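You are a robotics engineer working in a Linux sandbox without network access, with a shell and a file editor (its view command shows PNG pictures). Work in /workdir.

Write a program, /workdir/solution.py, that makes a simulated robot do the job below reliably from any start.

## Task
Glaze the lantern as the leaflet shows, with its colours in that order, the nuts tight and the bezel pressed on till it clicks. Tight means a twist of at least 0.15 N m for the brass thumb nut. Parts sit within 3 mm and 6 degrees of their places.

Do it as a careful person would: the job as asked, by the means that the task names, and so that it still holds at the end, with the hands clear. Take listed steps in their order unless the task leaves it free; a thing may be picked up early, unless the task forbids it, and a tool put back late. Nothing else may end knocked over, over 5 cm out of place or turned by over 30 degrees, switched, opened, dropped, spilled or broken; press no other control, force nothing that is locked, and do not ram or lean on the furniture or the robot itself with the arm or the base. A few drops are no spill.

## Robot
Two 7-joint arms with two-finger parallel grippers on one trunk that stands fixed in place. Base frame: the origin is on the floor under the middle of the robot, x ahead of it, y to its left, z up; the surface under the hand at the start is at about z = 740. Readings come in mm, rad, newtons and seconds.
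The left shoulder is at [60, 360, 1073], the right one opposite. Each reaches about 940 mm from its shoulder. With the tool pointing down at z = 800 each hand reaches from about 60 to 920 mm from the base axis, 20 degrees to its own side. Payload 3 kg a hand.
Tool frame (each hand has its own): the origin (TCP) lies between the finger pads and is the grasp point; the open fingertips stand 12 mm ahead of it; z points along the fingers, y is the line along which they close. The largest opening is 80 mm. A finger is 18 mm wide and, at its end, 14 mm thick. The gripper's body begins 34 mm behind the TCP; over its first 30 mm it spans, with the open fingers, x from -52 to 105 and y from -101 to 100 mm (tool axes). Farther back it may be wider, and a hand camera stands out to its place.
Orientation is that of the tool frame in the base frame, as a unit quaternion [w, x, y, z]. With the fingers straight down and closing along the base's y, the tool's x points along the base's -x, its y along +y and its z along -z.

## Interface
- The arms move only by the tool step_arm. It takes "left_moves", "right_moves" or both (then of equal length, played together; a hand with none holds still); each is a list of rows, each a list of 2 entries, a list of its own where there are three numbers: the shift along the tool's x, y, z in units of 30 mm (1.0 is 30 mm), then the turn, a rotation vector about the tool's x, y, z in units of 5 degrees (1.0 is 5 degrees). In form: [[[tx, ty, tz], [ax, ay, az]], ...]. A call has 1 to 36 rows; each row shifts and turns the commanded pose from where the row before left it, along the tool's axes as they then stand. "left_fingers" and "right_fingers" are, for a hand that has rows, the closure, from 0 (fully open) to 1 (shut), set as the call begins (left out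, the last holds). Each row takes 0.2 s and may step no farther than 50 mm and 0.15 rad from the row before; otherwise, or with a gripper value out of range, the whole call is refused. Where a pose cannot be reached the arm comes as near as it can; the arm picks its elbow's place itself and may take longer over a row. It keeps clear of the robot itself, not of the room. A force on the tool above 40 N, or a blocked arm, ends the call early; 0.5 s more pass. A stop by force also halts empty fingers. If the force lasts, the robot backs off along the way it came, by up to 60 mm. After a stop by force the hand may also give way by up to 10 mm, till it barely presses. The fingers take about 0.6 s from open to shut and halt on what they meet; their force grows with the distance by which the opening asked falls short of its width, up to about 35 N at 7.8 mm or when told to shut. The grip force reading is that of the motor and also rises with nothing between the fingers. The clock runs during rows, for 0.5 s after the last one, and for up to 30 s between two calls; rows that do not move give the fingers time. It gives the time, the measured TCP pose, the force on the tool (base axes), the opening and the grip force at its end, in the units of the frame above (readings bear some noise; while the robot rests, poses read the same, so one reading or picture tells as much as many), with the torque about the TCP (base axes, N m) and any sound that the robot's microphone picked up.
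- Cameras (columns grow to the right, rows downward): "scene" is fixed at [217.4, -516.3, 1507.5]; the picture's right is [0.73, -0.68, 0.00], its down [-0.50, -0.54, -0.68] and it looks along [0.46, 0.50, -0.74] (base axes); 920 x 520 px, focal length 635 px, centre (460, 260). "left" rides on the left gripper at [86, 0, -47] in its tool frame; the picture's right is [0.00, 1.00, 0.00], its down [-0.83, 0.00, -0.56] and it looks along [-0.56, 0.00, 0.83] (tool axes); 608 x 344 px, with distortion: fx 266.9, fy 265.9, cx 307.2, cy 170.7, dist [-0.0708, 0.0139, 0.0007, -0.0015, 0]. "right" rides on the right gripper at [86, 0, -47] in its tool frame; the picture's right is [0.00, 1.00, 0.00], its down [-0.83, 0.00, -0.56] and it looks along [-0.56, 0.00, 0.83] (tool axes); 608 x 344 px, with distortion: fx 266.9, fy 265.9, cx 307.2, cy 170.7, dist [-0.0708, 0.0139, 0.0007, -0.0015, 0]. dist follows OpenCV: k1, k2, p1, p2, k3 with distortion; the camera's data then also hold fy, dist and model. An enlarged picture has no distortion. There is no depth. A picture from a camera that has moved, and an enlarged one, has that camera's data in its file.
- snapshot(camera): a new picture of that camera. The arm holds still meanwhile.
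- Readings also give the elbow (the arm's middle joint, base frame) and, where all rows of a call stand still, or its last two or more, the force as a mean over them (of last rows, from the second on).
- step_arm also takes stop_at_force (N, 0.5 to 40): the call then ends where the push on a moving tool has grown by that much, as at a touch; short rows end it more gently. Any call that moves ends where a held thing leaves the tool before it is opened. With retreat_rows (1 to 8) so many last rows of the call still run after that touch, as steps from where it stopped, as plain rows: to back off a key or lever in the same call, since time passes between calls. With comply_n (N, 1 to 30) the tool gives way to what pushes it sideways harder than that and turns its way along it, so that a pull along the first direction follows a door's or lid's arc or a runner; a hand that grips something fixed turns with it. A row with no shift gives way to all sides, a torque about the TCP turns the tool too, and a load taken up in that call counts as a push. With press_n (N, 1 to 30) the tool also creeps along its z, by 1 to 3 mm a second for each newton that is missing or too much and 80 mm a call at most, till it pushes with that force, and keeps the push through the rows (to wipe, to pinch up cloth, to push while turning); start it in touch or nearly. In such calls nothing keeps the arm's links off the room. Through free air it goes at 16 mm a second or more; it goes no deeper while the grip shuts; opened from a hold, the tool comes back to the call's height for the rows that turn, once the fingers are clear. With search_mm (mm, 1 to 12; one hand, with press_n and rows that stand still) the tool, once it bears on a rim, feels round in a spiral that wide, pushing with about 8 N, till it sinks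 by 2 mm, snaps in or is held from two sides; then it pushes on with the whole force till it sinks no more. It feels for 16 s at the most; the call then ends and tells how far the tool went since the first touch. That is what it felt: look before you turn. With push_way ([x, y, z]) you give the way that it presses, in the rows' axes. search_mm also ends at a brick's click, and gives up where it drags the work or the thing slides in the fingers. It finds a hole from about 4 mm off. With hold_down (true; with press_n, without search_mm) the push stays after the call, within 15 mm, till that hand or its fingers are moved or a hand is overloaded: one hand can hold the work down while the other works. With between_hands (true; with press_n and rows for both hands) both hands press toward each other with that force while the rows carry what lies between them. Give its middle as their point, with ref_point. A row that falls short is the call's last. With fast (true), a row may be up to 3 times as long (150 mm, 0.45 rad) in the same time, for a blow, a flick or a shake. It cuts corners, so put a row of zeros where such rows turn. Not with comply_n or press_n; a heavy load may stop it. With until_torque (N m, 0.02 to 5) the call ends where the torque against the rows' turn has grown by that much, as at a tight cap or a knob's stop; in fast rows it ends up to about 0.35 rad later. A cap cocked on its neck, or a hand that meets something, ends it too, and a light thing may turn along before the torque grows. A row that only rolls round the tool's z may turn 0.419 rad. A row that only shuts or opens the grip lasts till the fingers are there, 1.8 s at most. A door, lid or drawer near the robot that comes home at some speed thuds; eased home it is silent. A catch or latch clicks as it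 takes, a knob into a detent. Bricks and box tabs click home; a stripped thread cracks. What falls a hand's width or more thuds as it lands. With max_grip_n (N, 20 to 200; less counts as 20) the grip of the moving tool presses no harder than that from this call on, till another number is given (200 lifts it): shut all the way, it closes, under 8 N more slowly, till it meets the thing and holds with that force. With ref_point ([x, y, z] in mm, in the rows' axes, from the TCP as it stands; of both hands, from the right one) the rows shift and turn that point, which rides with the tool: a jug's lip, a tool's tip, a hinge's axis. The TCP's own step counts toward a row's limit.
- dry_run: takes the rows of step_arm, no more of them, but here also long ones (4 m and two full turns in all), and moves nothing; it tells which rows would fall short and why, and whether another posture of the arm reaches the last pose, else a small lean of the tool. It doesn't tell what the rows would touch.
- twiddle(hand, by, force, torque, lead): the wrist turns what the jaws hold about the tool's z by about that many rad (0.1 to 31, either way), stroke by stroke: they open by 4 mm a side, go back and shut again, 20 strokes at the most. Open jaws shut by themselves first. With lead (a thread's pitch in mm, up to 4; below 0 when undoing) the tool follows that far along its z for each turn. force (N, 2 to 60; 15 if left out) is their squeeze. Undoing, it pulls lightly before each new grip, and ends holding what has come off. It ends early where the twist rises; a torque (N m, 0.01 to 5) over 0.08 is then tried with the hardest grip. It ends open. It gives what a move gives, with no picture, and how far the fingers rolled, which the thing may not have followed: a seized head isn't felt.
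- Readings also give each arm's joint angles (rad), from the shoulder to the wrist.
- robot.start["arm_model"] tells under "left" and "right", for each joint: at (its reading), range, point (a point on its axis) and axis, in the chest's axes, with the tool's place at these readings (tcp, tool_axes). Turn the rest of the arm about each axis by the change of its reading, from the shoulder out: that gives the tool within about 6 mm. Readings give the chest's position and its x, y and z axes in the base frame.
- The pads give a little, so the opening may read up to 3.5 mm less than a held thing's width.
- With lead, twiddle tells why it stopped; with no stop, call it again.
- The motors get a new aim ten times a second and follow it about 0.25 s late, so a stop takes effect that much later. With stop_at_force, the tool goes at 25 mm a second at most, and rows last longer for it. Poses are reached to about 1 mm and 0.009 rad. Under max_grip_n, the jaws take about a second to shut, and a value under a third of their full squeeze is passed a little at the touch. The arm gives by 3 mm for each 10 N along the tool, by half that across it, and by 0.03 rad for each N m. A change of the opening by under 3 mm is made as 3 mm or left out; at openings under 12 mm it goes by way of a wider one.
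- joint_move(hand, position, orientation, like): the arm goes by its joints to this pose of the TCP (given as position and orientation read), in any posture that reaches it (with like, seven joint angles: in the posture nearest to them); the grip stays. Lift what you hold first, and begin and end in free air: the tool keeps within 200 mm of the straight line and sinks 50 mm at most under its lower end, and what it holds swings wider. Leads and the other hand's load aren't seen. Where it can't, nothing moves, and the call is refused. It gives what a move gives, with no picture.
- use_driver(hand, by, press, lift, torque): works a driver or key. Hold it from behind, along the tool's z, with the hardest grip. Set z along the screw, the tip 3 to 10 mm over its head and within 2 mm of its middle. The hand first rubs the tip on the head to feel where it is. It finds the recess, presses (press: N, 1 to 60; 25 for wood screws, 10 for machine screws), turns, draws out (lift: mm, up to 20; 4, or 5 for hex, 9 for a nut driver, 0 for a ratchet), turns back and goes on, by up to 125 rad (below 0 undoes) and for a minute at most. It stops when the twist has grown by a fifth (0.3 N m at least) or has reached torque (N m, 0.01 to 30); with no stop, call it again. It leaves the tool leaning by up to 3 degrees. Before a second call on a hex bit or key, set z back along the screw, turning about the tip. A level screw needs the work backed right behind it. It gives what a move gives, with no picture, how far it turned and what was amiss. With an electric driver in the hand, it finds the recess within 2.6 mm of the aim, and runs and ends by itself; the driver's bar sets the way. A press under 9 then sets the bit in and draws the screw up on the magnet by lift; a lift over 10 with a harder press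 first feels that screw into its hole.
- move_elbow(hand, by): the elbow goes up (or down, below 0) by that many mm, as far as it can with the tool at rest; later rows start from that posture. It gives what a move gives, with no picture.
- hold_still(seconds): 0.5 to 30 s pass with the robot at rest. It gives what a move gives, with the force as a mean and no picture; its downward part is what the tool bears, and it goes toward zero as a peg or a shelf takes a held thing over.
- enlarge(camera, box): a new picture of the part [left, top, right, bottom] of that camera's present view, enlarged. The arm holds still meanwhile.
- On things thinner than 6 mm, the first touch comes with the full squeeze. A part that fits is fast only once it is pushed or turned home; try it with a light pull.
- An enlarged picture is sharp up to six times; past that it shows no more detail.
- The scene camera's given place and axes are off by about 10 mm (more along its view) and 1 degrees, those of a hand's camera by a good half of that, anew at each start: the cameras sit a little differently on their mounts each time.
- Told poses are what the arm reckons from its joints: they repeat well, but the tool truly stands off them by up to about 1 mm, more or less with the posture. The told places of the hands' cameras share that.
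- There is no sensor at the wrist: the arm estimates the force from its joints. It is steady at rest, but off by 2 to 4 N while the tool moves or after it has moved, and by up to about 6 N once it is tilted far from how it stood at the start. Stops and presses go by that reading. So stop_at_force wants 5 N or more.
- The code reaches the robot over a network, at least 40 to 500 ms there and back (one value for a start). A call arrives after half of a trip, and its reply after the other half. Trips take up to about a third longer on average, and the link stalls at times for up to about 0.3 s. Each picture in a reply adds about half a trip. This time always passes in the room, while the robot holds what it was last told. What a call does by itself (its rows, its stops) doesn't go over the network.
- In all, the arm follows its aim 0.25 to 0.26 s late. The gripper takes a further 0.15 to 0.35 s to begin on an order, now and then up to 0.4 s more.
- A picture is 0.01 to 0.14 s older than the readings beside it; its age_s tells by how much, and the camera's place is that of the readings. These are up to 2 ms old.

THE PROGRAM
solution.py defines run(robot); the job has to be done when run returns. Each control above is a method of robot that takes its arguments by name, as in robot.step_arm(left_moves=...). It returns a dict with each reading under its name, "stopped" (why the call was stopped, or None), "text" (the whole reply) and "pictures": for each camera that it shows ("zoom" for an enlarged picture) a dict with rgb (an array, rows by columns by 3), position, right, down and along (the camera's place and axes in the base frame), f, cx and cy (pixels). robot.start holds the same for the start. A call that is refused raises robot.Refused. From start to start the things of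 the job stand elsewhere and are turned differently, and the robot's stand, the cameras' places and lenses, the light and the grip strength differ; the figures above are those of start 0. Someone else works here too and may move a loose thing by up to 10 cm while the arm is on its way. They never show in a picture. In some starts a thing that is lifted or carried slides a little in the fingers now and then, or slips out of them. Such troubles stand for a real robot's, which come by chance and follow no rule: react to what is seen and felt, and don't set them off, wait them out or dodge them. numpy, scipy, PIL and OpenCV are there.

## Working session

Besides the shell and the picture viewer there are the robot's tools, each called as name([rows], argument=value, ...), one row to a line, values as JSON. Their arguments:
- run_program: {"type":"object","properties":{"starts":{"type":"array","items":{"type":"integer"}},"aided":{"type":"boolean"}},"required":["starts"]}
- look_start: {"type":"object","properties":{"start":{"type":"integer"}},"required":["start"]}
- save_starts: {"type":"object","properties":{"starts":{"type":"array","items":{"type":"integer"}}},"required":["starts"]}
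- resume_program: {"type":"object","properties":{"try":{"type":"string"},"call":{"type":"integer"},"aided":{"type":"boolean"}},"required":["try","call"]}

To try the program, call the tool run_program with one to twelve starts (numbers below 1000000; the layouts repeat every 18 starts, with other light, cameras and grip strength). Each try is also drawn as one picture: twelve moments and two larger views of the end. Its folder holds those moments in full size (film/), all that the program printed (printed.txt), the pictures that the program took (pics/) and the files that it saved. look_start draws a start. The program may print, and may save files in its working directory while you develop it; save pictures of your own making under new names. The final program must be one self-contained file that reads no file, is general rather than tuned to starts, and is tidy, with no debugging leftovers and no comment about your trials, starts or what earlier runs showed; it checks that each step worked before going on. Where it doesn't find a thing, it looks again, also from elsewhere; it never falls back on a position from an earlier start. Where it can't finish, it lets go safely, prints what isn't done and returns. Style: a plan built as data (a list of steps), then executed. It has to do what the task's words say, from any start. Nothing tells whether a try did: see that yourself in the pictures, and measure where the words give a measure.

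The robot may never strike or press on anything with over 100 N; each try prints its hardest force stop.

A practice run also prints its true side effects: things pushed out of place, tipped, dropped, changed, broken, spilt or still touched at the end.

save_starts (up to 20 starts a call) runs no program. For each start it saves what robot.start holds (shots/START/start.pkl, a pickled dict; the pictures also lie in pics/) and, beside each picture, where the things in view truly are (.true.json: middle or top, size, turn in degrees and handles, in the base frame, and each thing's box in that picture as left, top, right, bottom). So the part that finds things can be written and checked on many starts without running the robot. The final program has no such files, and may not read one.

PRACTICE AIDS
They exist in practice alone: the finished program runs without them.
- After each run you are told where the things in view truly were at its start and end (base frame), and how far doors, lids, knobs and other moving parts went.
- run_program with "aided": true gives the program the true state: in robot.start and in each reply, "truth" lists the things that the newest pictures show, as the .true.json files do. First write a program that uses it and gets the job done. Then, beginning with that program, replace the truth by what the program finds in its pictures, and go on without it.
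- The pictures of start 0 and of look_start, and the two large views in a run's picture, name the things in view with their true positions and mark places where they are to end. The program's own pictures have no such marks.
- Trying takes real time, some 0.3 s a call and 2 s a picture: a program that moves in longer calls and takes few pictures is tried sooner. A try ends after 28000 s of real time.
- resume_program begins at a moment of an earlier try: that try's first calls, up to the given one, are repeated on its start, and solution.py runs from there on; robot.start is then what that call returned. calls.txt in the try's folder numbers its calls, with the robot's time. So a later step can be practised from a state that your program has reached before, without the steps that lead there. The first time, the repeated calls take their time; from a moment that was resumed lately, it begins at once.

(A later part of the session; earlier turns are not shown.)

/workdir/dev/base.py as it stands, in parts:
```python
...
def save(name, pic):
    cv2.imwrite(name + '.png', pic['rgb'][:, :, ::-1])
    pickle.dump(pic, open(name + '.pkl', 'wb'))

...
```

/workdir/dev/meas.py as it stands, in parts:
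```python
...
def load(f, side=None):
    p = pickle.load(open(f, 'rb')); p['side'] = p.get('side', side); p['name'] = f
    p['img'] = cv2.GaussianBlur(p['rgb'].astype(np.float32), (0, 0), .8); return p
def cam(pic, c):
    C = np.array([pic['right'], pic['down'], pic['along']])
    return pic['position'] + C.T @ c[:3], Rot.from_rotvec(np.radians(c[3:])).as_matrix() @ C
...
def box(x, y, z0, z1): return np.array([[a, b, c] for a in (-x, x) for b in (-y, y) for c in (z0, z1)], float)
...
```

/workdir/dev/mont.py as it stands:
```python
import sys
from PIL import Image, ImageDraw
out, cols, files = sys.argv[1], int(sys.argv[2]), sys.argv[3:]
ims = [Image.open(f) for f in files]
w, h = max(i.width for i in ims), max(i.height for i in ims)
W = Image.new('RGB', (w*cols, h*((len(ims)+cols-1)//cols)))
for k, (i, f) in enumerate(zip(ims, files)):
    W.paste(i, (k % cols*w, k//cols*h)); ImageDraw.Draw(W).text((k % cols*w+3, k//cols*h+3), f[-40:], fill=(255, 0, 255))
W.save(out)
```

View /tmp/a.png

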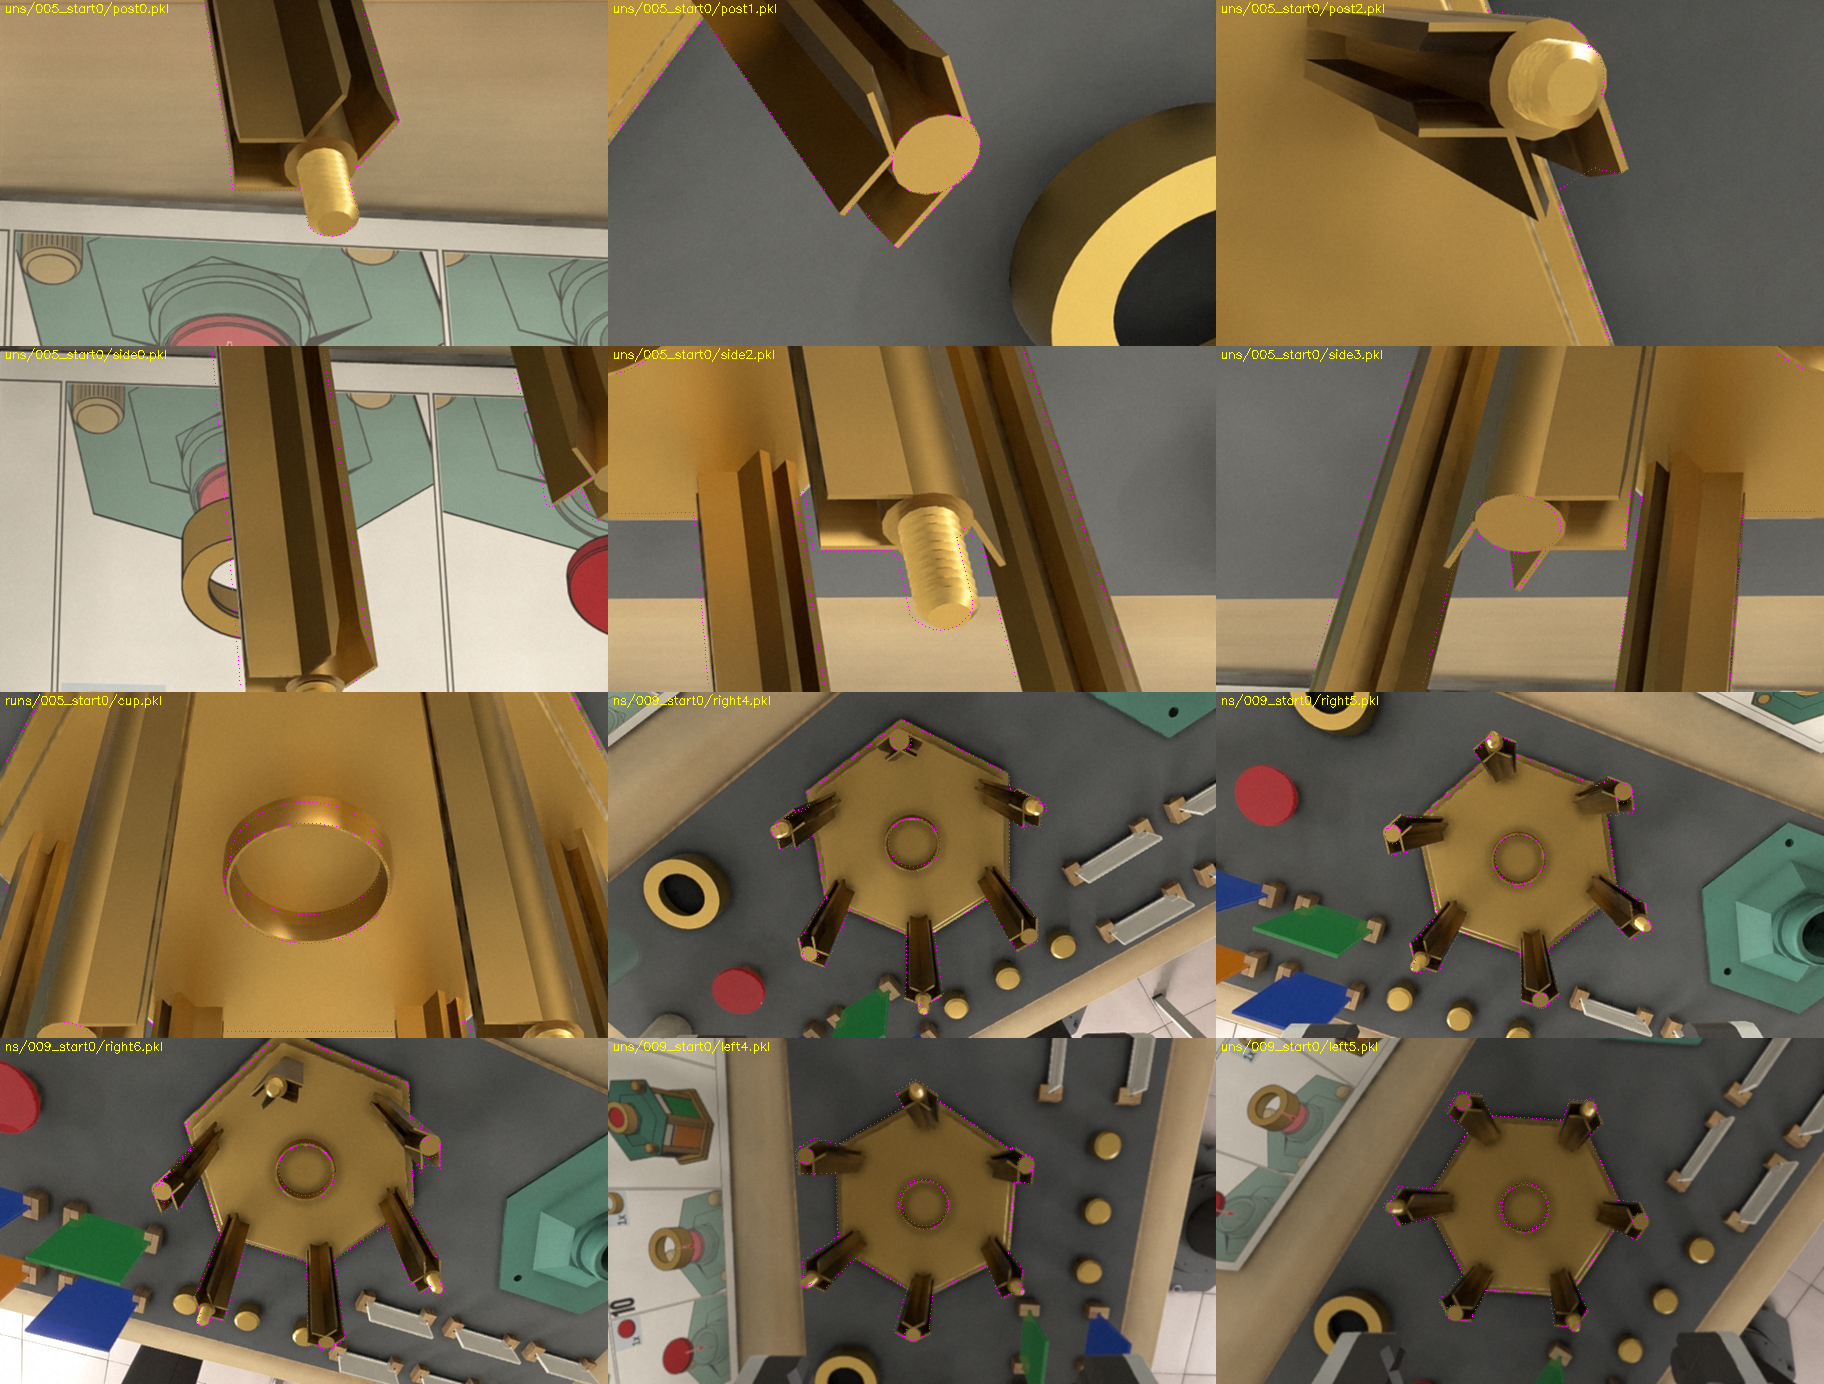

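```bash
cd /workdir
cat > dev/s1_geom.py <<'EOF'
import itertools
from dataclasses import dataclass, field

import cv2
import numpy as np
from scipy.ndimage import map_coordinates
from scipy.spatial import ConvexHull
from scipy.spatial.transform import Rotation


class Trouble(Exception):
    """A step could not be done."""


# ---------------------------------------------------------------- geometry
# A pose is a 4 x 4 matrix. Lengths are in mm, angles in degrees.

def pose(place=(0, 0, 0), turn=(0, 0, 0)):
    result = np.eye(4)
    result[:3, :3] = Rotation.from_rotvec(turn, degrees=True).as_matrix()
    result[:3, 3] = place
    return result


def spin(angle):
    return pose(turn=(0, 0, angle))


def shifted(frame, by):
    return pose(by) @ frame


def raised(frame, by):
    return shifted(frame, (0, 0, by))


def inverse(frame):
    return np.linalg.inv(frame)


def carry(frame, points):
    return np.asarray(points) @ frame[:3, :3].T + frame[:3, 3]


def turn_of(frame):
    return Rotation.from_matrix(frame[:3, :3]).as_rotvec(degrees=True)


def heading(frame):
    """The turn about the vertical, read from the y axis."""
    return np.degrees(np.arctan2(-frame[0, 1], frame[1, 1]))


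def wrap(angle, period=360):
    return (angle + period / 2) % period - period / 2


def distance(a, b):
    return np.linalg.norm(a[:3, 3] - b[:3, 3])


def attitude(yaw, tilt=0, place=(0, 0, 0)):
    """A tool pose with the fingers down, then tilted toward the direction yaw."""
    return pose(place, (0, 0, yaw)) @ pose(turn=(0, 180 - tilt, 0))


def polar(radius, angle, z=0):
    return np.array([radius * np.cos(np.radians(angle)), radius * np.sin(np.radians(angle)), z])


def ring(radius, z, corners=36, first=0):
    return np.array([polar(radius, first + 360 * i / corners, z) for i in range(corners)])


def lathe(*profile, corners=36, first=0):
    return np.vstack([ring(radius, z, corners, first) for radius, z in profile])


def block(xs, ys, zs):
    return np.array(list(itertools.product(xs, ys, zs)), float)


EOF
cat > dev/s2_kit.py <<'EOF'
# ---------------------------------------------------------------- the kit
# Each thing has its origin in the middle of its underside, z up.

POST_RING, FACE_RING = 70.0, 60.6
FLOOR, CUP_RIM, POST_TOP, STUD_TIP = 14.0, 23.0, 116.0, 126.5
PANE_TOP, ROOF_TOP = FLOOR + 70, POST_TOP + 3
STUDS, PLAIN_POSTS = (30, 150, 270), (90, 210, 330)


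@dataclass
class Hold:
    """One way to hold a thing: the fingertips reach down to tip, or at least to highest."""
    width: float
    tip: float
    highest: float
    yaws: tuple = (0,)
    shifts: tuple = (0,)
    drop: float = 6
    play: float = 9


@dataclass
class Kind:
    name: str
    solids: list
    columns: list
    tint: tuple
    holds: list = ()
    rims: list = ()
    symmetry: float = 15
    rests: float = 0


def column(radius, top, start=(0, 0), end=None):
    """An upright obstacle: all within radius of a stretch on the ground, up to top."""
    return [*start[:2], *(start if end is None else end)[:2], radius, top]


def plate(name, height, tint, drop):
    holds = [Hold(3, height - 14, height - 11, (90,), (0, -6, 6, -12, 12), 10),
             Hold(60, height - 11, height - 9, (0,), drop=drop, play=6)]
    return Kind(name, [block((-1.5, 1.5), (-30, 30), (0, height))], [column(2, height, (0, -29), (0, 29))],
                tint, holds, symmetry=180)


def frame_kind():
    solids = [lathe((89.3, 0), (89.3, 7), corners=6, first=30), lathe((84, 0), (84, FLOOR), corners=6, first=30)]
    columns = [column(89, FLOOR)]
    for angle in STUDS + PLAIN_POSTS:
        foot = polar(POST_RING, angle)
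        solids.append(lathe((4.5, FLOOR), (4.5, POST_TOP), corners=12) + foot)
        for side in (120, -120):
            groove = np.vstack([block((0, 10.4), (-3.4, 3.4), (FLOOR,)), block((0, 10.4), (-4.25, 4.25), (POST_TOP,))])
            solids.append(carry(pose(foot, (0, 0, angle + side)), groove))
            columns.append(column(5, POST_TOP, foot, foot + polar(6.5, angle + side)))
        if angle in STUDS:
            solids.append(lathe((3, POST_TOP), (3, STUD_TIP - 1), (2.1, STUD_TIP), corners=12) + foot)
            columns.append(column(3, STUD_TIP, foot))
    return Kind("frame", solids, columns, BRASS, symmetry=120)


BRASS, RED, WHITE, MINT, DARK = (1, 0, -1), (1, -1, 0), (0, 0, 1), (-1, 1, 0), (-.33, -.33, -.33)
KINDS = {kind.name: kind for kind in [
    frame_kind(),
    Kind("candle", [lathe((18, 0), (18, 74), (16.5, 75.5))], [column(18, 76), column(4, 91)], WHITE,
         [Hold(36, 60, 64)]),
    Kind("chimney", [lathe((25.5, 0), (25.5, 94.5))], [column(25.5, 95)], MINT, [Hold(51, 79, 83)]),
    plate("orange pane", 70, RED, 50),
    plate("green pane", 70, (-.5, 1, -.5), 50),
    plate("blue pane", 70, (-1, 0, 1), 50),
    plate("frieze", 30, WHITE, 20),
    Kind("roof", [lathe((87.4, 0), (87.4, 3), corners=6, first=30), lathe((56, 3), (31, 21), corners=6, first=30),
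                  lathe((25.5, 20), (25.5, 38))],
         [column(87, 3), column(55, 7), column(49, 11), column(43, 16), column(36, 21), column(25.5, 38)], MINT,
         [Hold(51, 25, 30, tuple(range(0, 120, 15)), drop=2)], symmetry=120),
    Kind("nut", [lathe((11, 0), (11, 14), (9.5, 16))], [column(11, 16)], BRASS, [Hold(22, 5, 10, drop=0, play=6)]),
    Kind("roundel", [lathe((22.5, 0), (22.5, 4.3))], [column(22.5, 4.5)], RED, [Hold(45, .5, 2, drop=5)], rests=18),
    Kind("bezel", [lathe((29.6, 0), (29.6, 19.3))], [column(29.6, 19.5)], BRASS, [Hold(59, 5, 10, drop=0, play=8)]),
]}


@dataclass(eq=False)
class Thing:
    kind: Kind
    pose: np.ndarray
    fitted: bool = False

    def columns(self):
        own = np.array(self.kind.columns)
        start, end = (carry(self.pose, np.c_[own[:, i:i + 2], own[:, 5]]) for i in (0, 2))
        return np.c_[start[:, :2], end[:, :2], own[:, 4], np.maximum(start[:, 2], end[:, 2])]

    def corners(self):
        return carry(self.pose, np.vstack(self.kind.solids))


EOF
cat > dev/s4_arm.py <<'EOF'
# ---------------------------------------------------------------- the arms

FINGERTIP = 12.3
EASY_STRETCH, FULL_STRETCH = 692, 713
ROW_SHIFT, ROW_TURN, ROWS_A_CALL = 45, 8, 36


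def skin(xs, ys, zs, step=5):
    """Points on the faces of a box."""
    axes = [np.linspace(low, high, int(np.ceil(abs(high - low) / step)) + 1) for low, high in (xs, ys, zs)]
    points = block(*axes)
    return points[np.any([np.isin(points[:, i], ends) for i, ends in enumerate((xs, ys, zs))], axis=0)]


def hand_body():
    body = skin((-19, 19), (-101, 101), (-110, -34), 6)
    body[:, 0] *= 1 + (-34 - body[:, 2]) / 110
    return np.vstack([body, skin((-52, -30), (-16, 16), (-81, -45), 8), skin((76, 112), (-12, 12), (-83, -49), 8),
                      lathe((44, -110), (44, -140), (50, -170), corners=24)])


def finger():
    points = skin((-9, 9), (0, 14.5), (-34, FINGERTIP), 4)
    points[:, 1] *= np.interp(points[:, 2], (-22, -5), (1.7, 1))
    return points


HAND_BODY, FINGER = hand_body(), finger()


def hand_points(gap):
    one = FINGER + (0, gap / 2, 0)
    return np.vstack([HAND_BODY, one, one * (1, -1, 1)])


class Arm:
    def __init__(self, robot, side):
        self.robot, self.side = robot, side
        self.outward = 1 if side == "left" else -1
        self.shoulder = np.add(robot.start["arm_model"][side]["point"][0], robot.start["chest position"])
        self.read(robot.start)
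        self.aim = self.pose

    def read(self, reply):
        w, x, y, z = reply[self.side + "_orientation"]
        self.pose = pose(reply[self.side + "_position"], Rotation.from_quat([x, y, z, w]).as_rotvec(degrees=True))
        self.gap = reply[self.side + "_finger_gap"]
        self.force = np.array(reply[self.side + "_wrist_force"])
        self.torque = np.array(reply[self.side + "_wrist_torque"])
        self.reply = reply

    def bearing(self, frame):
        x, y, _ = frame[:3, 3] - self.shoulder
        return np.degrees(np.arctan2(y, x))

    def stretch(self, tool):
        """How far the wrist is from the shoulder at this tool pose."""
        x, y, z = (tool[:3, 3] - self.shoulder) @ tool[:3, :3]
        return np.hypot(np.hypot(x, y) - 88, z - 207)

    def easy_yaw(self, tool):
        return self.bearing(tool) - 45 * self.outward

    def twist(self, tool):
        """How far the last joint is from the middle of its range at this tool pose."""
        return wrap(heading(tool) - self.easy_yaw(tool))

    def strain(self, tool):
        """What a pose costs the arm; infinite where it is out of reach."""
        stretch, twist = self.stretch(tool), abs(self.twist(tool))
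        if stretch > FULL_STRETCH or twist > 150:
            return np.inf
        return .5 * max(0, stretch - EASY_STRETCH) + .015 * twist + .1 * max(0, twist - 120)

    def within_reach(self, tool, stretch=FULL_STRETCH):
        while self.stretch(tool) > stretch:
            tool = shifted(tool, polar(-3, self.bearing(tool)))
        return tool

    def line(self, start, end, step=ROW_SHIFT):
        """Poses along a straight line, with the wrist turning the way round that its last joint allows."""
        yaw0, yaw1 = (self.easy_yaw(tool) + self.twist(tool) for tool in (start, end))
        first = spin(-yaw0) @ pose(turn=turn_of(start))
        lean = turn_of(inverse(first) @ spin(-yaw1) @ end)
        rows = int(np.ceil(max(1e-6, distance(start, end) / step, (np.linalg.norm(lean) + abs(yaw1 - yaw0)) / ROW_TURN)))
        return [pose((1 - t) * start[:3, 3] + t * end[:3, 3], (0, 0, (1 - t) * yaw0 + t * yaw1)) @ first @ pose(turn=t * lean)
                for t in np.arange(1, rows + 1) / rows]

    def route(self, start, end, height):
        """Up to the given height, across and down again."""
        over_start, over_end = (raised(tool, max(0, height - tool[2, 3])) for tool in (start, end))
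        across = [self.within_reach(tool) for tool in self.line(over_start, over_end, ROW_SHIFT - 8)]
        way = [start]
        for tool in [over_start] + across + [end]:
            if not np.allclose(tool, way[-1]):
                way += self.line(way[-1], tool)
        return way[1:]

    def rows(self, start, way):
        steps = [inverse(a) @ b for a, b in zip([start] + way, way)]
        return {self.side + "_moves": [[(step[:3, 3] / 30).tolist(), (turn_of(step) / 5).tolist()] for step in steps]}

    def follow(self, way, gap=None, **guards):
        """Runs along the poses and tells whether the hand got to the last one."""
        if gap is not None:
            guards[self.side + "_fingers"] = float(np.clip(1 - gap / 80, 0, 1))
        for first in range(0, len(way), ROWS_A_CALL):
            part = way[first:first + ROWS_A_CALL]
            self.read(self.robot.step_arm(**self.rows(self.aim, part), **guards))
            ended = not self.reply["stopped"] and distance(self.pose, part[-1]) < 6
            self.aim = part[-1] if ended and "press_n" not in guards else self.pose
            if not ended:
                return False
        return True

    def move(self, tool, step=ROW_SHIFT, **options):
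        return self.follow(self.line(self.aim, tool, step), **options)

    def grip(self, gap):
        self.follow([self.aim], gap)

    def travel(self, tool, height, gap=None):
        if not self.follow(self.route(self.aim, tool, height) + [tool], gap):
            raise Trouble(f"the {self.side} arm did not get through")


EOF
cat > dev/s5_grasp.py <<'EOF'
# ---------------------------------------------------------------- choosing a grasp

SIDE_ROOM, HEAD_ROOM = 2.0, 1.5
TILTS = range(-45, 50, 5)


def lift_needed(points, columns):
    """How far the points must rise to be clear of all columns."""
    low, high = points.min(0), points.max(0)
    need = 0.0
    for x0, y0, x1, y1, radius, top in columns:
        room = radius + SIDE_ROOM
        if (top + HEAD_ROOM <= low[2] + need or min(x0, x1) - room > high[0] or max(x0, x1) + room < low[0]
                or min(y0, y1) - room > high[1] or max(y0, y1) + room < low[1]):
            continue
        under = points[points[:, 2] < top + HEAD_ROOM - need]
        along = np.array([x1 - x0, y1 - y0])
        off = under[:, :2] - (x0, y0)
        off = off - np.clip(off @ along / max(along @ along, 1e-9), 0, 1)[:, None] * along
        over = np.hypot(*off.T) < room
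        if over.any():
            need = top + HEAD_ROOM - under[over, 2].min()
    return need


def grasp_pose(hold, yaw, tilt, shift=0):
    """The tool in the axes of the thing. A tilted hand holds with the lower corner of its pads."""
    on_pad = (float(np.clip(tilt / 6, -5, 5)), 0, FINGERTIP)
    return attitude(yaw, tilt, polar(shift, yaw, hold.tip)) @ inverse(pose(on_pad))


@dataclass
class Transfer:
    """How one thing gets from where it stands to its seat."""
    cost: float
    arm: Arm
    thing: Thing
    hold: Hold
    turn: float
    grasp: np.ndarray
    seat: np.ndarray
    drop: float

    def pick_pose(self):
        return self.thing.pose @ spin(self.turn) @ self.grasp


def options(arm, grasp, frame, symmetry, rise, hand, columns, allowed):
    """The cheapest of the equal turns of a thing at which the hand can hold it there: cost, turn and lift."""
    best = (np.inf, 0, 0)
    tools = {turn: frame @ spin(turn) @ grasp for turn in np.arange(0, 360, symmetry)}
    strains = {turn: max(arm.strain(tool), arm.strain(raised(tool, rise))) for turn, tool in tools.items()}
    for turn in sorted(tools, key=strains.get):
        if strains[turn] >= best[0]:
            break
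        lift = lift_needed(carry(tools[turn], hand), columns)
        if lift <= allowed:
            best = min(best, (strains[turn] + 2 * lift, turn, lift))
    return best


def transfers(arms, things, seat, entry, obstacles):
    """All workable ways to bring one of the things to the seat, the best first."""
    found = []
    for thing in things:
        kind, columns = thing.kind, obstacles(thing)
        for arm, hold, tilt in itertools.product(arms, kind.holds, TILTS):
            wide, narrow = hand_points(hold.width + 2 * hold.play), hand_points(hold.width + 8)
            for yaw, shift in itertools.product(hold.yaws, hold.shifts):
                grasp = grasp_pose(hold, yaw, tilt, shift)
                picking, turn, lift = options(arm, grasp, thing.pose, kind.symmetry, 100, wide, columns,
                                              hold.highest - hold.tip)
                if picking == np.inf:
                    continue
                grasp = raised(grasp, lift)
                placing, seat_turn, drop = options(arm, grasp, seat, kind.symmetry, entry + 20, narrow, columns, hold.drop)
                if placing < np.inf:
                    cost = picking + placing + .25 * abs(tilt) + .2 * abs(shift)
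                    found.append(Transfer(cost, arm, thing, hold, turn, grasp, seat @ spin(seat_turn), drop))
    return sorted(found, key=lambda transfer: transfer.cost)


EOF
cat > dev/layout.py <<'EOF'
def nominal(F):
    T = [Thing(KINDS['frame'], pose(F), True)]
    for x, cols in ((-165, 'blue orange green'), (-100, 'green blue orange')):
        for y, c in zip((125, 215, 305), cols.split()):
            T.append(Thing(KINDS[c + ' pane'], pose(F + [x, y, 0]))); T.append(Thing(KINDS['frieze'], pose(F + [x, -y, 0])))
    for y in (-55, 0, 55): T.append(Thing(KINDS['nut'], pose(F + [-150, y, 0])))
    for n, p in dict(candle=(-20, 300, 0), chimney=(72, 280, 0), roundel=(-20, 200, 18), bezel=(72, 175, 0), roof=(28, -245, 0)).items():
        T.append(Thing(KINDS[n], pose(F + p)))
    return T
def face(a, z): return pose(polar(FACE_RING, a, z), (0, 0, a))
STEPS = [('candle', pose((0, 0, FLOOR)), 9), ('chimney', pose((0, 0, FLOOR)), 91)] + \
  [(c + ' pane', face(a, FLOOR), 102) for c, a in zip(['orange', 'green', 'blue'] * 2, (180, 240, 300, 0, 60, 120))] + \
  [('frieze', face(a, PANE_TOP), 32) for a in (180, 240, 300, 0, 60, 120)] + [('roof', pose((0, 0, POST_TOP)), 10.5)] + \
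  [('nut', pose(polar(70, a, ROOF_TOP)), 7.5) for a in STUDS] + [('roundel', pose((0, 0, POST_TOP + 35.3)), 3), ('bezel', pose((0, 0, POST_TOP + 24)), 16)]
def obstacles_of(T, F):
    def f(skip):
        C = [t.columns() for t in T if t is not skip] + [[column(2000, F[2])]]
        C.append([column(15, 740 + h, (F[0] + 135 + .36 * (h - 40), -900), (F[0] + 135 + .36 * (h - 40), 900)) for h in range(40, 280, 40)])
        return np.vstack(C)
    return f
EOF
cat > dev/p1.py <<'EOF'
import pickle, time, sys
for f in 's1_geom s2_kit s4_arm s5_grasp layout'.split(): exec(open(f'dev/{f}.py').read())
class Rob: start = pickle.load(open('shots/0/start.pkl', 'rb'))
arms = [Arm(Rob, s) for s in ('left', 'right')]
for off in [(0, 0), (0, -50), (0, -100), (0, -150), (0, 50), (50, 50)]:
    F = np.array([770 + off[0], -100 + off[1], 760.]); T = nominal(F); print('=====', off); t0 = time.time()
    for name, seat, entry in STEPS:
        tr = transfers(arms, [t for t in T if t.kind.name == name and not t.fitted], pose(F) @ seat, entry, obstacles_of(T, F))
        if not tr: print(name, 'NONE'); continue
        b = tr[0]; pk = b.pick_pose(); pl = b.seat @ b.grasp
        tilt = np.degrees(np.arctan2(-b.grasp[2, 0], -b.grasp[2, 2]))
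        print(f'{name:12s} {heading(seat):4.0f} {b.arm.side:5s} n={len(tr):3d} cost {b.cost:5.1f} w{b.hold.width:2.0f} tilt {tilt:3.0f} from {(b.thing.pose[:2,3]-F[:2]).round()} yaw {heading(pk):4.0f}->{heading(pl):4.0f} str {b.arm.stretch(pk):.0f} {b.arm.stretch(pl):.0f} drop {b.drop:.1f} g {b.grasp[:3,3].round(1)}')
        b.thing.pose = b.seat; b.thing.fitted = True
    print('time', time.time() - t0)
EOF
python3 dev/p1.py
```

```text
===== (0, 0)
candle         -0 left  n= 12 cost  11.6 w36 tilt  30 from [-20. 300.] yaw  -60-> -60 str 563 679 drop 1.9 g [-1.8  0.  73.2]
chimney        -0 left  n= 14 cost   6.6 w51 tilt  25 from [ 72. 280.] yaw  -60-> -60 str 662 688 drop 0.0 g [-1.4  0.  91.9]
orange pane   180 right n= 61 cost   1.8 w 3 tilt   0 from [-165.  215.] yaw   90->  90 str 636 612 drop 0.7 g [-0.  -0.  68.3]
green pane   -120 right n= 83 cost   1.5 w 3 tilt   0 from [-100.  125.] yaw   90-> 150 str 635 623 drop 0.0 g [-0.  -0.  68.3]
blue pane     -60 right n= 49 cost   0.6 w 3 tilt   0 from [-100.  215.] yaw   90->  30 str 686 681 drop 0.0 g [-0.  -0.  68.3]
orange pane NONE
green pane     60 right n= 27 cost   9.9 w 3 tilt  15 from [-165.  305.] yaw   90-> -30 str 671 693 drop 0.0 g [ 0.  11.2 68.5]
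blue pane     120 right n= 52 cost   0.7 w 3 tilt   0 from [-165.  125.] yaw   90->  30 str 581 661 drop 0.0 g [-0.  -0.  68.3]
frieze        180 right n=522 cost   0.8 w 3 tilt   0 from [-165. -125.] yaw   90->  90 str 480 612 drop 0.0 g [-0.  -0.  28.3]
frieze       -120 right n=419 cost   1.8 w 3 tilt   0 from [-100. -125.] yaw   90-> 150 str 542 623 drop 0.0 g [-0.  -0.  28.3]
frieze        -60 right n=340 cost   1.1 w 3 tilt   0 from [-165. -215.] yaw   90->  30 str 465 681 drop 0.0 g [-0.  -0.  28.3]
frieze         -0 right n= 57 cost  16.5 w 3 tilt  15 from [-100. -215.] yaw   90->  90 str 529 710 drop 1.0 g [-0.  -0.8 28.5]
frieze         60 right n=160 cost   5.7 w 3 tilt -15 from [-100. -305.] yaw   90-> 150 str 529 685 drop 0.0 g [ 0.   0.8 28.5]
frieze        120 right n= 85 cost   1.3 w 3 tilt   0 from [-165. -305.] yaw   90->  30 str 465 660 drop 0.0 g [-0.  -0.  28.3]
roof           -0 right n=144 cost   0.3 w51 tilt   0 from [  28. -245.] yaw   60->  60 str 654 670 drop 0.0 g [-0.  -0.  37.3]
nut            -0 right n= 21 cost   4.1 w22 tilt  15 from [-150.  -55.] yaw   60->  45 str 483 690 drop 0.0 g [-0.8  0.  17.5]
nut            -0 left  n= 64 cost   0.8 w22 tilt   0 from [-150.   55.] yaw  -60-> -45 str 610 689 drop 0.0 g [-0.   0.  17.3]
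nut            -0 right n= 16 cost   0.8 w22 tilt   0 from [-150.    0.] yaw   30->  75 str 537 648 drop 0.0 g [-0.   0.  17.3]
roundel        -0 right n=  2 cost  23.5 w45 tilt  10 from [-20. 200.] yaw   30->  60 str 713 643 drop 5.0 g [-0.5  0.  12.9]
bezel          -0 left  n=  7 cost   7.0 w59 tilt  25 from [ 72. 175.] yaw  -30-> -60 str 680 686 drop 0.0 g [-1.4  0.  17.9]
time 11.518009901046753
===== (0, -50)
candle         -0 right n= 12 cost  11.6 w36 tilt  30 from [-20. 300.] yaw   60->  60 str 691 589 drop 1.9 g [-1.8  0.  73.2]
chimney        -0 left  n= 10 cost   9.3 w51 tilt  35 from [ 72. 280.] yaw  -60-> -45 str 655 687 drop 0.0 g [-3.   0.  91.9]
orange pane   180 right n= 54 cost   1.9 w 3 tilt   0 from [-165.  215.] yaw   90->  90 str 604 595 drop 0.7 g [-0.  -0.  68.3]
green pane   -120 right n= 75 cost   1.4 w 3 tilt   0 from [-165.  305.] yaw   90-> 150 str 663 610 drop 0.0 g [-0.  -0.  68.3]
blue pane     -60 right n= 46 cost   0.6 w 3 tilt   0 from [-100.  215.] yaw   90->  30 str 657 669 drop 0.0 g [-0.  -0.  68.3]
orange pane NONE
green pane     60 right n= 39 cost   5.2 w 3 tilt -10 from [-100.  125.] yaw   90-> 150 str 624 680 drop 0.0 g [-0.  -5.5 68.4]
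blue pane     120 right n= 37 cost   0.7 w 3 tilt   0 from [-165.  125.] yaw   90->  30 str 553 641 drop 0.0 g [-0.  -0.  68.3]
frieze        180 right n=502 cost   0.9 w 3 tilt   0 from [-165. -125.] yaw   90->  90 str 470 595 drop 0.0 g [-0.  -0.  28.3]
frieze       -120 right n=415 cost   1.9 w 3 tilt   0 from [-100. -125.] yaw   90-> -30 str 534 610 drop 0.0 g [-0.  -0.  28.3]
frieze        -60 right n=192 cost   1.1 w 3 tilt   0 from [-100. -215.] yaw   90->  30 str 528 669 drop 0.0 g [-0.  -0.  28.3]
frieze         -0 right n=138 cost   9.6 w 3 tilt  10 from [-165. -215.] yaw   90->  90 str 465 702 drop 0.0 g [-0.  -0.5 28.4]
frieze         60 right n=170 cost   3.3 w 3 tilt  -5 from [-100. -305.] yaw   90-> 150 str 533 686 drop 0.0 g [ 0.   0.2 28.3]
frieze        120 right n= 85 cost   1.4 w 3 tilt   0 from [-165. -305.] yaw   90->  30 str 472 641 drop 0.0 g [-0.  -0.  28.3]
roof           -0 right n=141 cost   0.3 w51 tilt   0 from [  28. -245.] yaw   45->  45 str 655 654 drop 0.0 g [-0.  -0.  37.3]
nut            -0 right n= 27 cost   2.8 w22 tilt  10 from [-150.  -55.] yaw   60->  45 str 479 690 drop 0.0 g [-0.5  0.  17.4]
nut            -0 right n= 62 cost   1.6 w22 tilt   0 from [-150.    0.] yaw   30-> 135 str 518 607 drop 0.0 g [-0.   0.  17.3]
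nut            -0 right n= 16 cost   1.0 w22 tilt   0 from [-150.   55.] yaw  120->  75 str 539 637 drop 0.0 g [-0.   0.  17.3]
roundel        -0 right n=  4 cost  12.7 w45 tilt  10 from [-20. 200.] yaw   60->  60 str 690 629 drop 5.0 g [-0.5  0.  12.9]
bezel          -0 left  n=  7 cost   9.5 w59 tilt  30 from [ 72. 175.] yaw  -30-> -30 str 688 693 drop 0.0 g [-1.8  0.  18.2]
time 11.22319769859314
===== (0, -100)
candle         -0 right n= 12 cost  11.4 w36 tilt  15 from [-20. 300.] yaw   30->  75 str 693 618 drop 3.0 g [-0.8  0.  72.5]
chimney        -0 right n=  8 cost  16.2 w51 tilt  40 from [ 72. 280.] yaw   30->  60 str 703 566 drop 0.0 g [-4.1  0.  91.6]
orange pane   180 right n= 71 cost   2.0 w 3 tilt   0 from [-100.  305.] yaw   90->  90 str 680 581 drop 0.7 g [-0.  -0.  68.3]
green pane   -120 right n= 78 cost   1.5 w 3 tilt   0 from [-165.  305.] yaw   90-> 150 str 630 601 drop 0.0 g [-0.  -0.  68.3]
blue pane     -60 right n= 52 cost   0.6 w 3 tilt   0 from [-100.  215.] yaw   90->  30 str 629 661 drop 0.0 g [-0.  -0.  68.3]
orange pane NONE
green pane     60 right n= 39 cost   1.6 w 3 tilt   0 from [-100.  125.] yaw   90-> 150 str 587 683 drop 0.0 g [-0.  -0.  68.3]
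blue pane     120 right n= 38 cost   0.7 w 3 tilt   0 from [-165.  125.] yaw   90->  30 str 529 625 drop 0.0 g [-0.  -0.  68.3]
frieze        180 right n=490 cost   1.1 w 3 tilt   0 from [-165. -125.] yaw   90->  90 str 465 581 drop 0.0 g [-0.  -0.  28.3]
frieze       -120 right n=415 cost   1.9 w 3 tilt   0 from [-100. -125.] yaw   90-> -30 str 529 600 drop 0.0 g [-0.  -0.  28.3]
frieze        -60 right n=208 cost   1.1 w 3 tilt   0 from [-100. -215.] yaw   90->  30 str 530 660 drop 0.0 g [-0.  -0.  28.3]
frieze         -0 right n=195 cost   5.1 w 3 tilt  10 from [-165. -215.] yaw   90->  90 str 471 693 drop 0.0 g [-0.  -0.5 28.4]
frieze         60 right n=170 cost   2.2 w 3 tilt   0 from [-100. -305.] yaw   90-> 150 str 545 682 drop 0.0 g [-0.  -0.  28.3]
frieze        120 right n= 85 cost   1.4 w 3 tilt   0 from [-165. -305.] yaw   90->  30 str 482 624 drop 0.0 g [-0.  -0.  28.3]
roof           -0 right n=141 cost   0.3 w51 tilt   0 from [  28. -245.] yaw   45->  45 str 659 642 drop 0.0 g [-0.  -0.  37.3]
nut            -0 right n= 30 cost   1.8 w22 tilt   5 from [-150.  -55.] yaw   60->  30 str 480 690 drop 0.0 g [-0.2  0.  17.3]
nut            -0 right n= 54 cost   1.6 w22 tilt   0 from [-150.    0.] yaw   30-> 135 str 502 591 drop 0.0 g [-0.   0.  17.3]
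nut            -0 right n= 16 cost   1.1 w22 tilt   0 from [-150.   55.] yaw   15->  75 str 520 629 drop 0.0 g [-0.   0.  17.3]
roundel        -0 right n=  5 cost   8.7 w45 tilt   0 from [-20. 200.] yaw   75->  60 str 694 643 drop 3.7 g [-0.   0.  12.8]
bezel          -0 left  n=  5 cost  19.3 w59 tilt -45 from [ 72. 175.] yaw  150-> 150 str 691 695 drop 0.0 g [ 5.2  0.  17.2]
time 11.415934324264526
===== (0, -150)
candle         -0 right n= 14 cost   4.7 w36 tilt  10 from [-20. 300.] yaw   75->  75 str 691 617 drop 0.9 g [-0.5  0.  72.4]
chimney        -0 right n= 10 cost   9.3 w51 tilt  35 from [ 72. 280.] yaw   45->  60 str 692 568 drop 0.0 g [-3.   0.  91.9]
orange pane   180 right n= 78 cost   2.1 w 3 tilt   0 from [-100.  305.] yaw   90->  90 str 651 571 drop 0.7 g [-0.  -0.  68.3]
green pane   -120 right n= 78 cost   1.6 w 3 tilt   0 from [-165.  305.] yaw   90-> 150 str 598 595 drop 0.0 g [-0.  -0.  68.3]
blue pane     -60 right n= 54 cost   0.5 w 3 tilt   0 from [-100.  215.] yaw   90->  30 str 604 655 drop 0.0 g [-0.  -0.  68.3]
orange pane NONE
green pane     60 right n= 39 cost   1.7 w 3 tilt   0 from [-100.  125.] yaw   90-> 150 str 567 670 drop 0.0 g [-0.  -0.  68.3]
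blue pane     120 right n= 33 cost   0.8 w 3 tilt   0 from [-165.  125.] yaw   90->  30 str 507 611 drop 0.0 g [-0.  -0.  68.3]
frieze        180 right n=490 cost   1.2 w 3 tilt   0 from [-100. -125.] yaw   90->  90 str 528 571 drop 0.0 g [-0.  -0.  28.3]
frieze       -120 right n=415 cost   1.9 w 3 tilt   0 from [-165. -125.] yaw   90-> -30 str 464 594 drop 0.0 g [-0.  -0.  28.3]
frieze        -60 right n=212 cost   1.1 w 3 tilt   0 from [-100. -215.] yaw   90->  30 str 537 655 drop 0.0 g [-0.  -0.  28.3]
frieze         -0 right n=195 cost   1.9 w 3 tilt   0 from [-165. -215.] yaw   90->  90 str 474 691 drop 0.0 g [-0.  -0.  28.3]
frieze         60 right n=170 cost   2.3 w 3 tilt   0 from [-100. -305.] yaw   90-> -30 str 558 670 drop 0.0 g [-0.  -0.  28.3]
frieze        120 right n= 63 cost   1.4 w 3 tilt   0 from [-165. -305.] yaw   90->  30 str 497 611 drop 0.0 g [-0.  -0.  28.3]
roof           -0 right n=141 cost   0.3 w51 tilt   0 from [  28. -245.] yaw   45->  45 str 666 632 drop 0.0 g [-0.  -0.  37.3]
nut            -0 right n= 30 cost   1.5 w22 tilt   5 from [-150.  -55.] yaw   45->  45 str 471 682 drop 0.0 g [-0.2  0.  17.3]
nut            -0 right n= 46 cost   1.5 w22 tilt   0 from [-150.    0.] yaw   30-> -15 str 491 578 drop 0.0 g [-0.   0.  17.3]
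nut            -0 right n= 16 cost   1.1 w22 tilt   0 from [-150.   55.] yaw   15->  75 str 504 624 drop 0.0 g [-0.   0.  17.3]
roundel        -0 right n=  5 cost   7.6 w45 tilt   0 from [-20. 200.] yaw   75->  60 str 673 633 drop 3.7 g [-0.   0.  12.8]
bezel          -0 right n=  8 cost  10.3 w59 tilt  15 from [ 72. 175.] yaw   30->  60 str 704 600 drop 0.0 g [-0.8  0.  17.5]
time 12.153859615325928
===== (0, 50)
candle         -0 left  n= 12 cost   8.0 w36 tilt  10 from [-20. 300.] yaw  -60-> -30 str 591 698 drop 0.9 g [-0.5  0.  72.4]
chimney        -0 left  n= 16 cost   4.3 w51 tilt  15 from [ 72. 280.] yaw  -45-> -45 str 664 683 drop 0.0 g [-0.8  0.  91.5]
orange pane   180 left  n= 81 cost   0.6 w 3 tilt   0 from [-165.  215.] yaw  -90-> -90 str 492 680 drop 0.0 g [-0.  -0.  68.3]
green pane   -120 right n= 96 cost   1.4 w 3 tilt   0 from [-100.  125.] yaw   90-> 150 str 662 639 drop 0.0 g [-0.  -0.  68.3]
blue pane     -60 right n= 34 cost   3.1 w 3 tilt   5 from [-165.  125.] yaw   90->  30 str 604 685 drop 0.0 g [ 0.   5.8 68.3]
orange pane NONE
green pane     60 left  n= 30 cost  10.5 w 3 tilt  15 from [-165.  305.] yaw  -90-> -30 str 463 697 drop 0.0 g [ 0.  11.2 68.5]
blue pane     120 left  n= 42 cost   2.0 w 3 tilt   0 from [-100.  215.] yaw  -90->  30 str 554 680 drop 0.0 g [-0.  -0.  68.3]
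frieze        180 left  n=502 cost   0.2 w 3 tilt   0 from [-165. -125.] yaw  -90-> -90 str 680 680 drop 0.0 g [-0.  -0.  28.3]
frieze       -120 right n=411 cost   1.7 w 3 tilt   0 from [-100. -125.] yaw   90-> 150 str 555 639 drop 0.0 g [-0.  -0.  28.3]
frieze        -60 right n=340 cost   2.3 w 3 tilt   5 from [-165. -215.] yaw   90->  30 str 469 678 drop 0.0 g [-0.  -0.2 28.3]
frieze         -0 right n= 15 cost  31.1 w 3 tilt  25 from [-100. -215.] yaw   90->  90 str 531 711 drop 5.8 g [ -0.  -13.4  28.9]
frieze         60 right n=120 cost   8.5 w 3 tilt -25 from [-165. -305.] yaw   90-> 150 str 474 693 drop 0.0 g [ 0.   1.4 28.9]
frieze        120 right n= 85 cost   1.3 w 3 tilt   0 from [-100. -305.] yaw   90->  30 str 528 682 drop 0.0 g [-0.  -0.  28.3]
roof           -0 right n=141 cost   0.3 w51 tilt   0 from [  28. -245.] yaw   60->  60 str 657 688 drop 0.0 g [-0.  -0.  37.3]
nut            -0 right n= 18 cost   5.9 w22 tilt  20 from [-150.  -55.] yaw   75->  15 str 500 691 drop 0.0 g [-1.1  0.  17.7]
nut            -0 left  n= 64 cost   0.7 w22 tilt   0 from [-150.   55.] yaw  -60-> -45 str 582 663 drop 0.0 g [-0.   0.  17.3]
nut            -0 right n= 16 cost   0.8 w22 tilt   0 from [-150.    0.] yaw   30->  75 str 559 662 drop 0.0 g [-0.   0.  17.3]
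roundel        -0 left  n=  2 cost  17.0 w45 tilt  10 from [-20. 200.] yaw  -60-> -30 str 614 698 drop 5.0 g [-0.5  0.  12.9]
bezel          -0 left  n=  8 cost   6.7 w59 tilt  25 from [ 72. 175.] yaw  -30-> -75 str 666 675 drop 0.0 g [-1.4  0.  17.9]
time 11.96591329574585
===== (50, 50)
candle         -0 left  n=  7 cost  15.2 w36 tilt  35 from [-20. 300.] yaw  -60-> -60 str 602 691 drop 3.1 g [-3.   0.  72.9]
chimney        -0 left  n= 12 cost   8.1 w51 tilt  30 from [ 72. 280.] yaw  -45-> -45 str 682 689 drop 0.0 g [-1.8  0.  92.2]
orange pane   180 right n= 33 cost   4.1 w 3 tilt  10 from [-165.  215.] yaw   90->  90 str 688 666 drop 0.0 g [ 0.   5.5 68.4]
green pane   -120 right n= 32 cost   5.3 w 3 tilt  10 from [-100.  125.] yaw   90-> -30 str 688 668 drop 0.0 g [ 0.   5.5 68.4]
blue pane     -60 right n=  6 cost  15.0 w 3 tilt  15 from [-165.  125.] yaw   90->  30 str 628 707 drop 0.0 g [ 0.  11.2 68.5]
orange pane NONE
green pane NONE
blue pane     120 left  n=  8 cost  15.7 w 3 tilt  15 from [-100.  215.] yaw  -90->  30 str 592 704 drop 0.0 g [ 0.  11.2 68.5]
frieze        180 right n=368 cost   0.7 w 3 tilt   0 from [-165. -125.] yaw   90->  90 str 541 677 drop 0.0 g [-0.  -0.  28.3]
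frieze       -120 right n=397 cost   1.7 w 3 tilt   0 from [-100. -125.] yaw   90-> 150 str 603 686 drop 0.0 g [-0.  -0.  28.3]
frieze        -60 right n=264 cost   5.6 w 3 tilt  15 from [-165. -215.] yaw   90->  30 str 516 693 drop 0.0 g [-0.  -0.8 28.5]
frieze NONE
frieze         60 right n= 12 cost  23.1 w 3 tilt -45 from [-100. -215.] yaw   90-> 150 str 631 712 drop 0.0 g [ 0.   5.2 28.2]
frieze        120 right n=152 cost   4.3 w 3 tilt  10 from [-165. -305.] yaw   90->  30 str 514 692 drop 0.0 g [-0.  -0.5 28.4]
roof           -0 right n= 90 cost   4.2 w51 tilt  15 from [  28. -245.] yaw   45->  45 str 670 686 drop 0.0 g [-0.5 -0.5 37.5]
nut NONE
nut            -0 left  n= 96 cost   1.8 w22 tilt   5 from [-150.   55.] yaw  -60-> -60 str 610 691 drop 0.0 g [-0.2  0.  17.3]
nut            -0 right n= 26 cost   2.8 w22 tilt  10 from [-150.  -55.] yaw   60->  75 str 555 691 drop 0.0 g [-0.5  0.  17.4]
roundel NONE
bezel          -0 left  n=  4 cost  17.3 w59 tilt -35 from [ 72. 175.] yaw  150-> 180 str 696 682 drop 0.0 g [ 3.   0.  17.9]
time 11.85822057723999
```

```bash
cd /workdir; python3 dev/mont.py /tmp/m1.png 3 runs/009_start{0,2,5,8,11,13}/survey.png; python3 dev/mont.py /tmp/m2.png 3 $(for s in 0 1 3 4 6 7 9 10 12; do ls shots/$s/pics/*scene.png; done); python3 -c "
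from PIL import Image
i=Image.open('/tmp/m2.png'); i.resize((1840,1040)).save('/tmp/m2.png')"
```

```text
(no output)
```

View /tmp/m1.png

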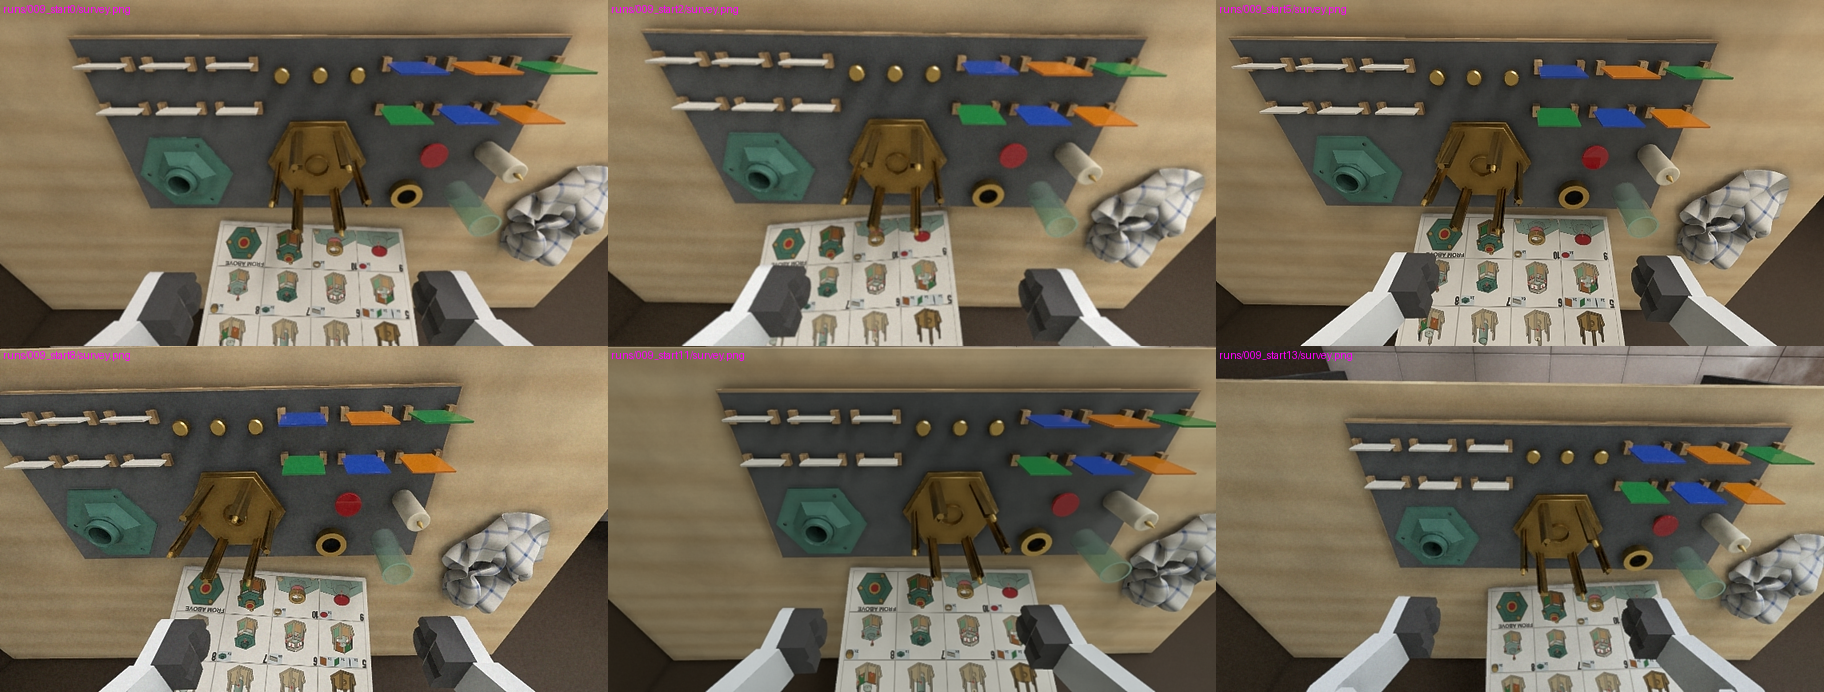

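```bash
cd /workdir; cat > /tmp/l.py <<'EOF'
import sys; sys.path.insert(0, 'dev')
from meas import *
def ray(pic, uv, c=np.zeros(6)):
    o, C = cam(pic, np.array(c)); return o, np.r_[(np.array(uv) - [pic['cx'], pic['cy']]) / pic['f'], 1] @ C
def onz(pic, uv, z, c=np.zeros(6)):
    o, d = ray(pic, uv, c); return o + d*(z - o[2])/d[2]
cal = [-0.398, -2.5, 7.16, -0.013, -0.041, -0.122]
for s, F, pts, brd in ((0, (770,-100), [(220,221), (404,229)], (300,208)), (2, (770,-150), [(764-608,225), (947-608,211)], (300,207)), (5, (770,-200), [(1422-1216,214), (1608-1216,218)], (300,207)), (8, (770,-250), [(184,566-346), (366,575-346)], (300,210)), (11, (770,-50), [(849-608,569-346), (1031-608,571-346)], (300,211)), (13, (820,-50), [(1488-1216,588-346), (1658-1216,582-346)], (300,222))):
    p = load(f'runs/009_start{s}/survey.pkl')
    print(s, [(onz(p, q, 740, cal if s == 0 else np.zeros(6))[:2] - F).round() for q in pts], (onz(p, brd, 760)[:2] - F).round())
st = pickle.load(open('shots/0/start.pkl', 'rb')); sc = st['pictures']['scene']; sc['position'] = np.array(sc['position'])
b = onz(sc, (714, 293), 740); print(b)
p = load('runs/009_start0/survey.pkl'); a, a2 = onz(p, (220,221), 740, cal), onz(p, (404,229), 740, cal); e = (a2 - a)/np.linalg.norm(a2 - a)
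o, d = ray(sc, (831, 119)); t = o + d*((b - o) @ e)/(d @ e); print(t, t - b, np.degrees(np.arctan2((t-b)[0], (t-b)[2])))
EOF
python3 /tmp/l.py
```

```text
0 [array([ 176., -218.]), array([204., 213.])] [123. -32.]
2 [array([ 193., -326.]), array([148., 106.])] [117.  18.]
5 [array([ 159., -146.]), array([171., 284.])] [119.  70.]
8 [array([ 176., -154.]), array([207., 276.])] [126. 119.]
11 [array([ 187., -222.]), array([193., 210.])] [129. -82.]
13 [array([ 207., -153.]), array([184., 270.])] [115. -81.]
[ 943.24912252 -322.59425822  740.        ]
[1074.66247855 -331.24633997 1006.61986726] [131.41335603  -8.65208175 266.61986726] 26.238069436736417
```

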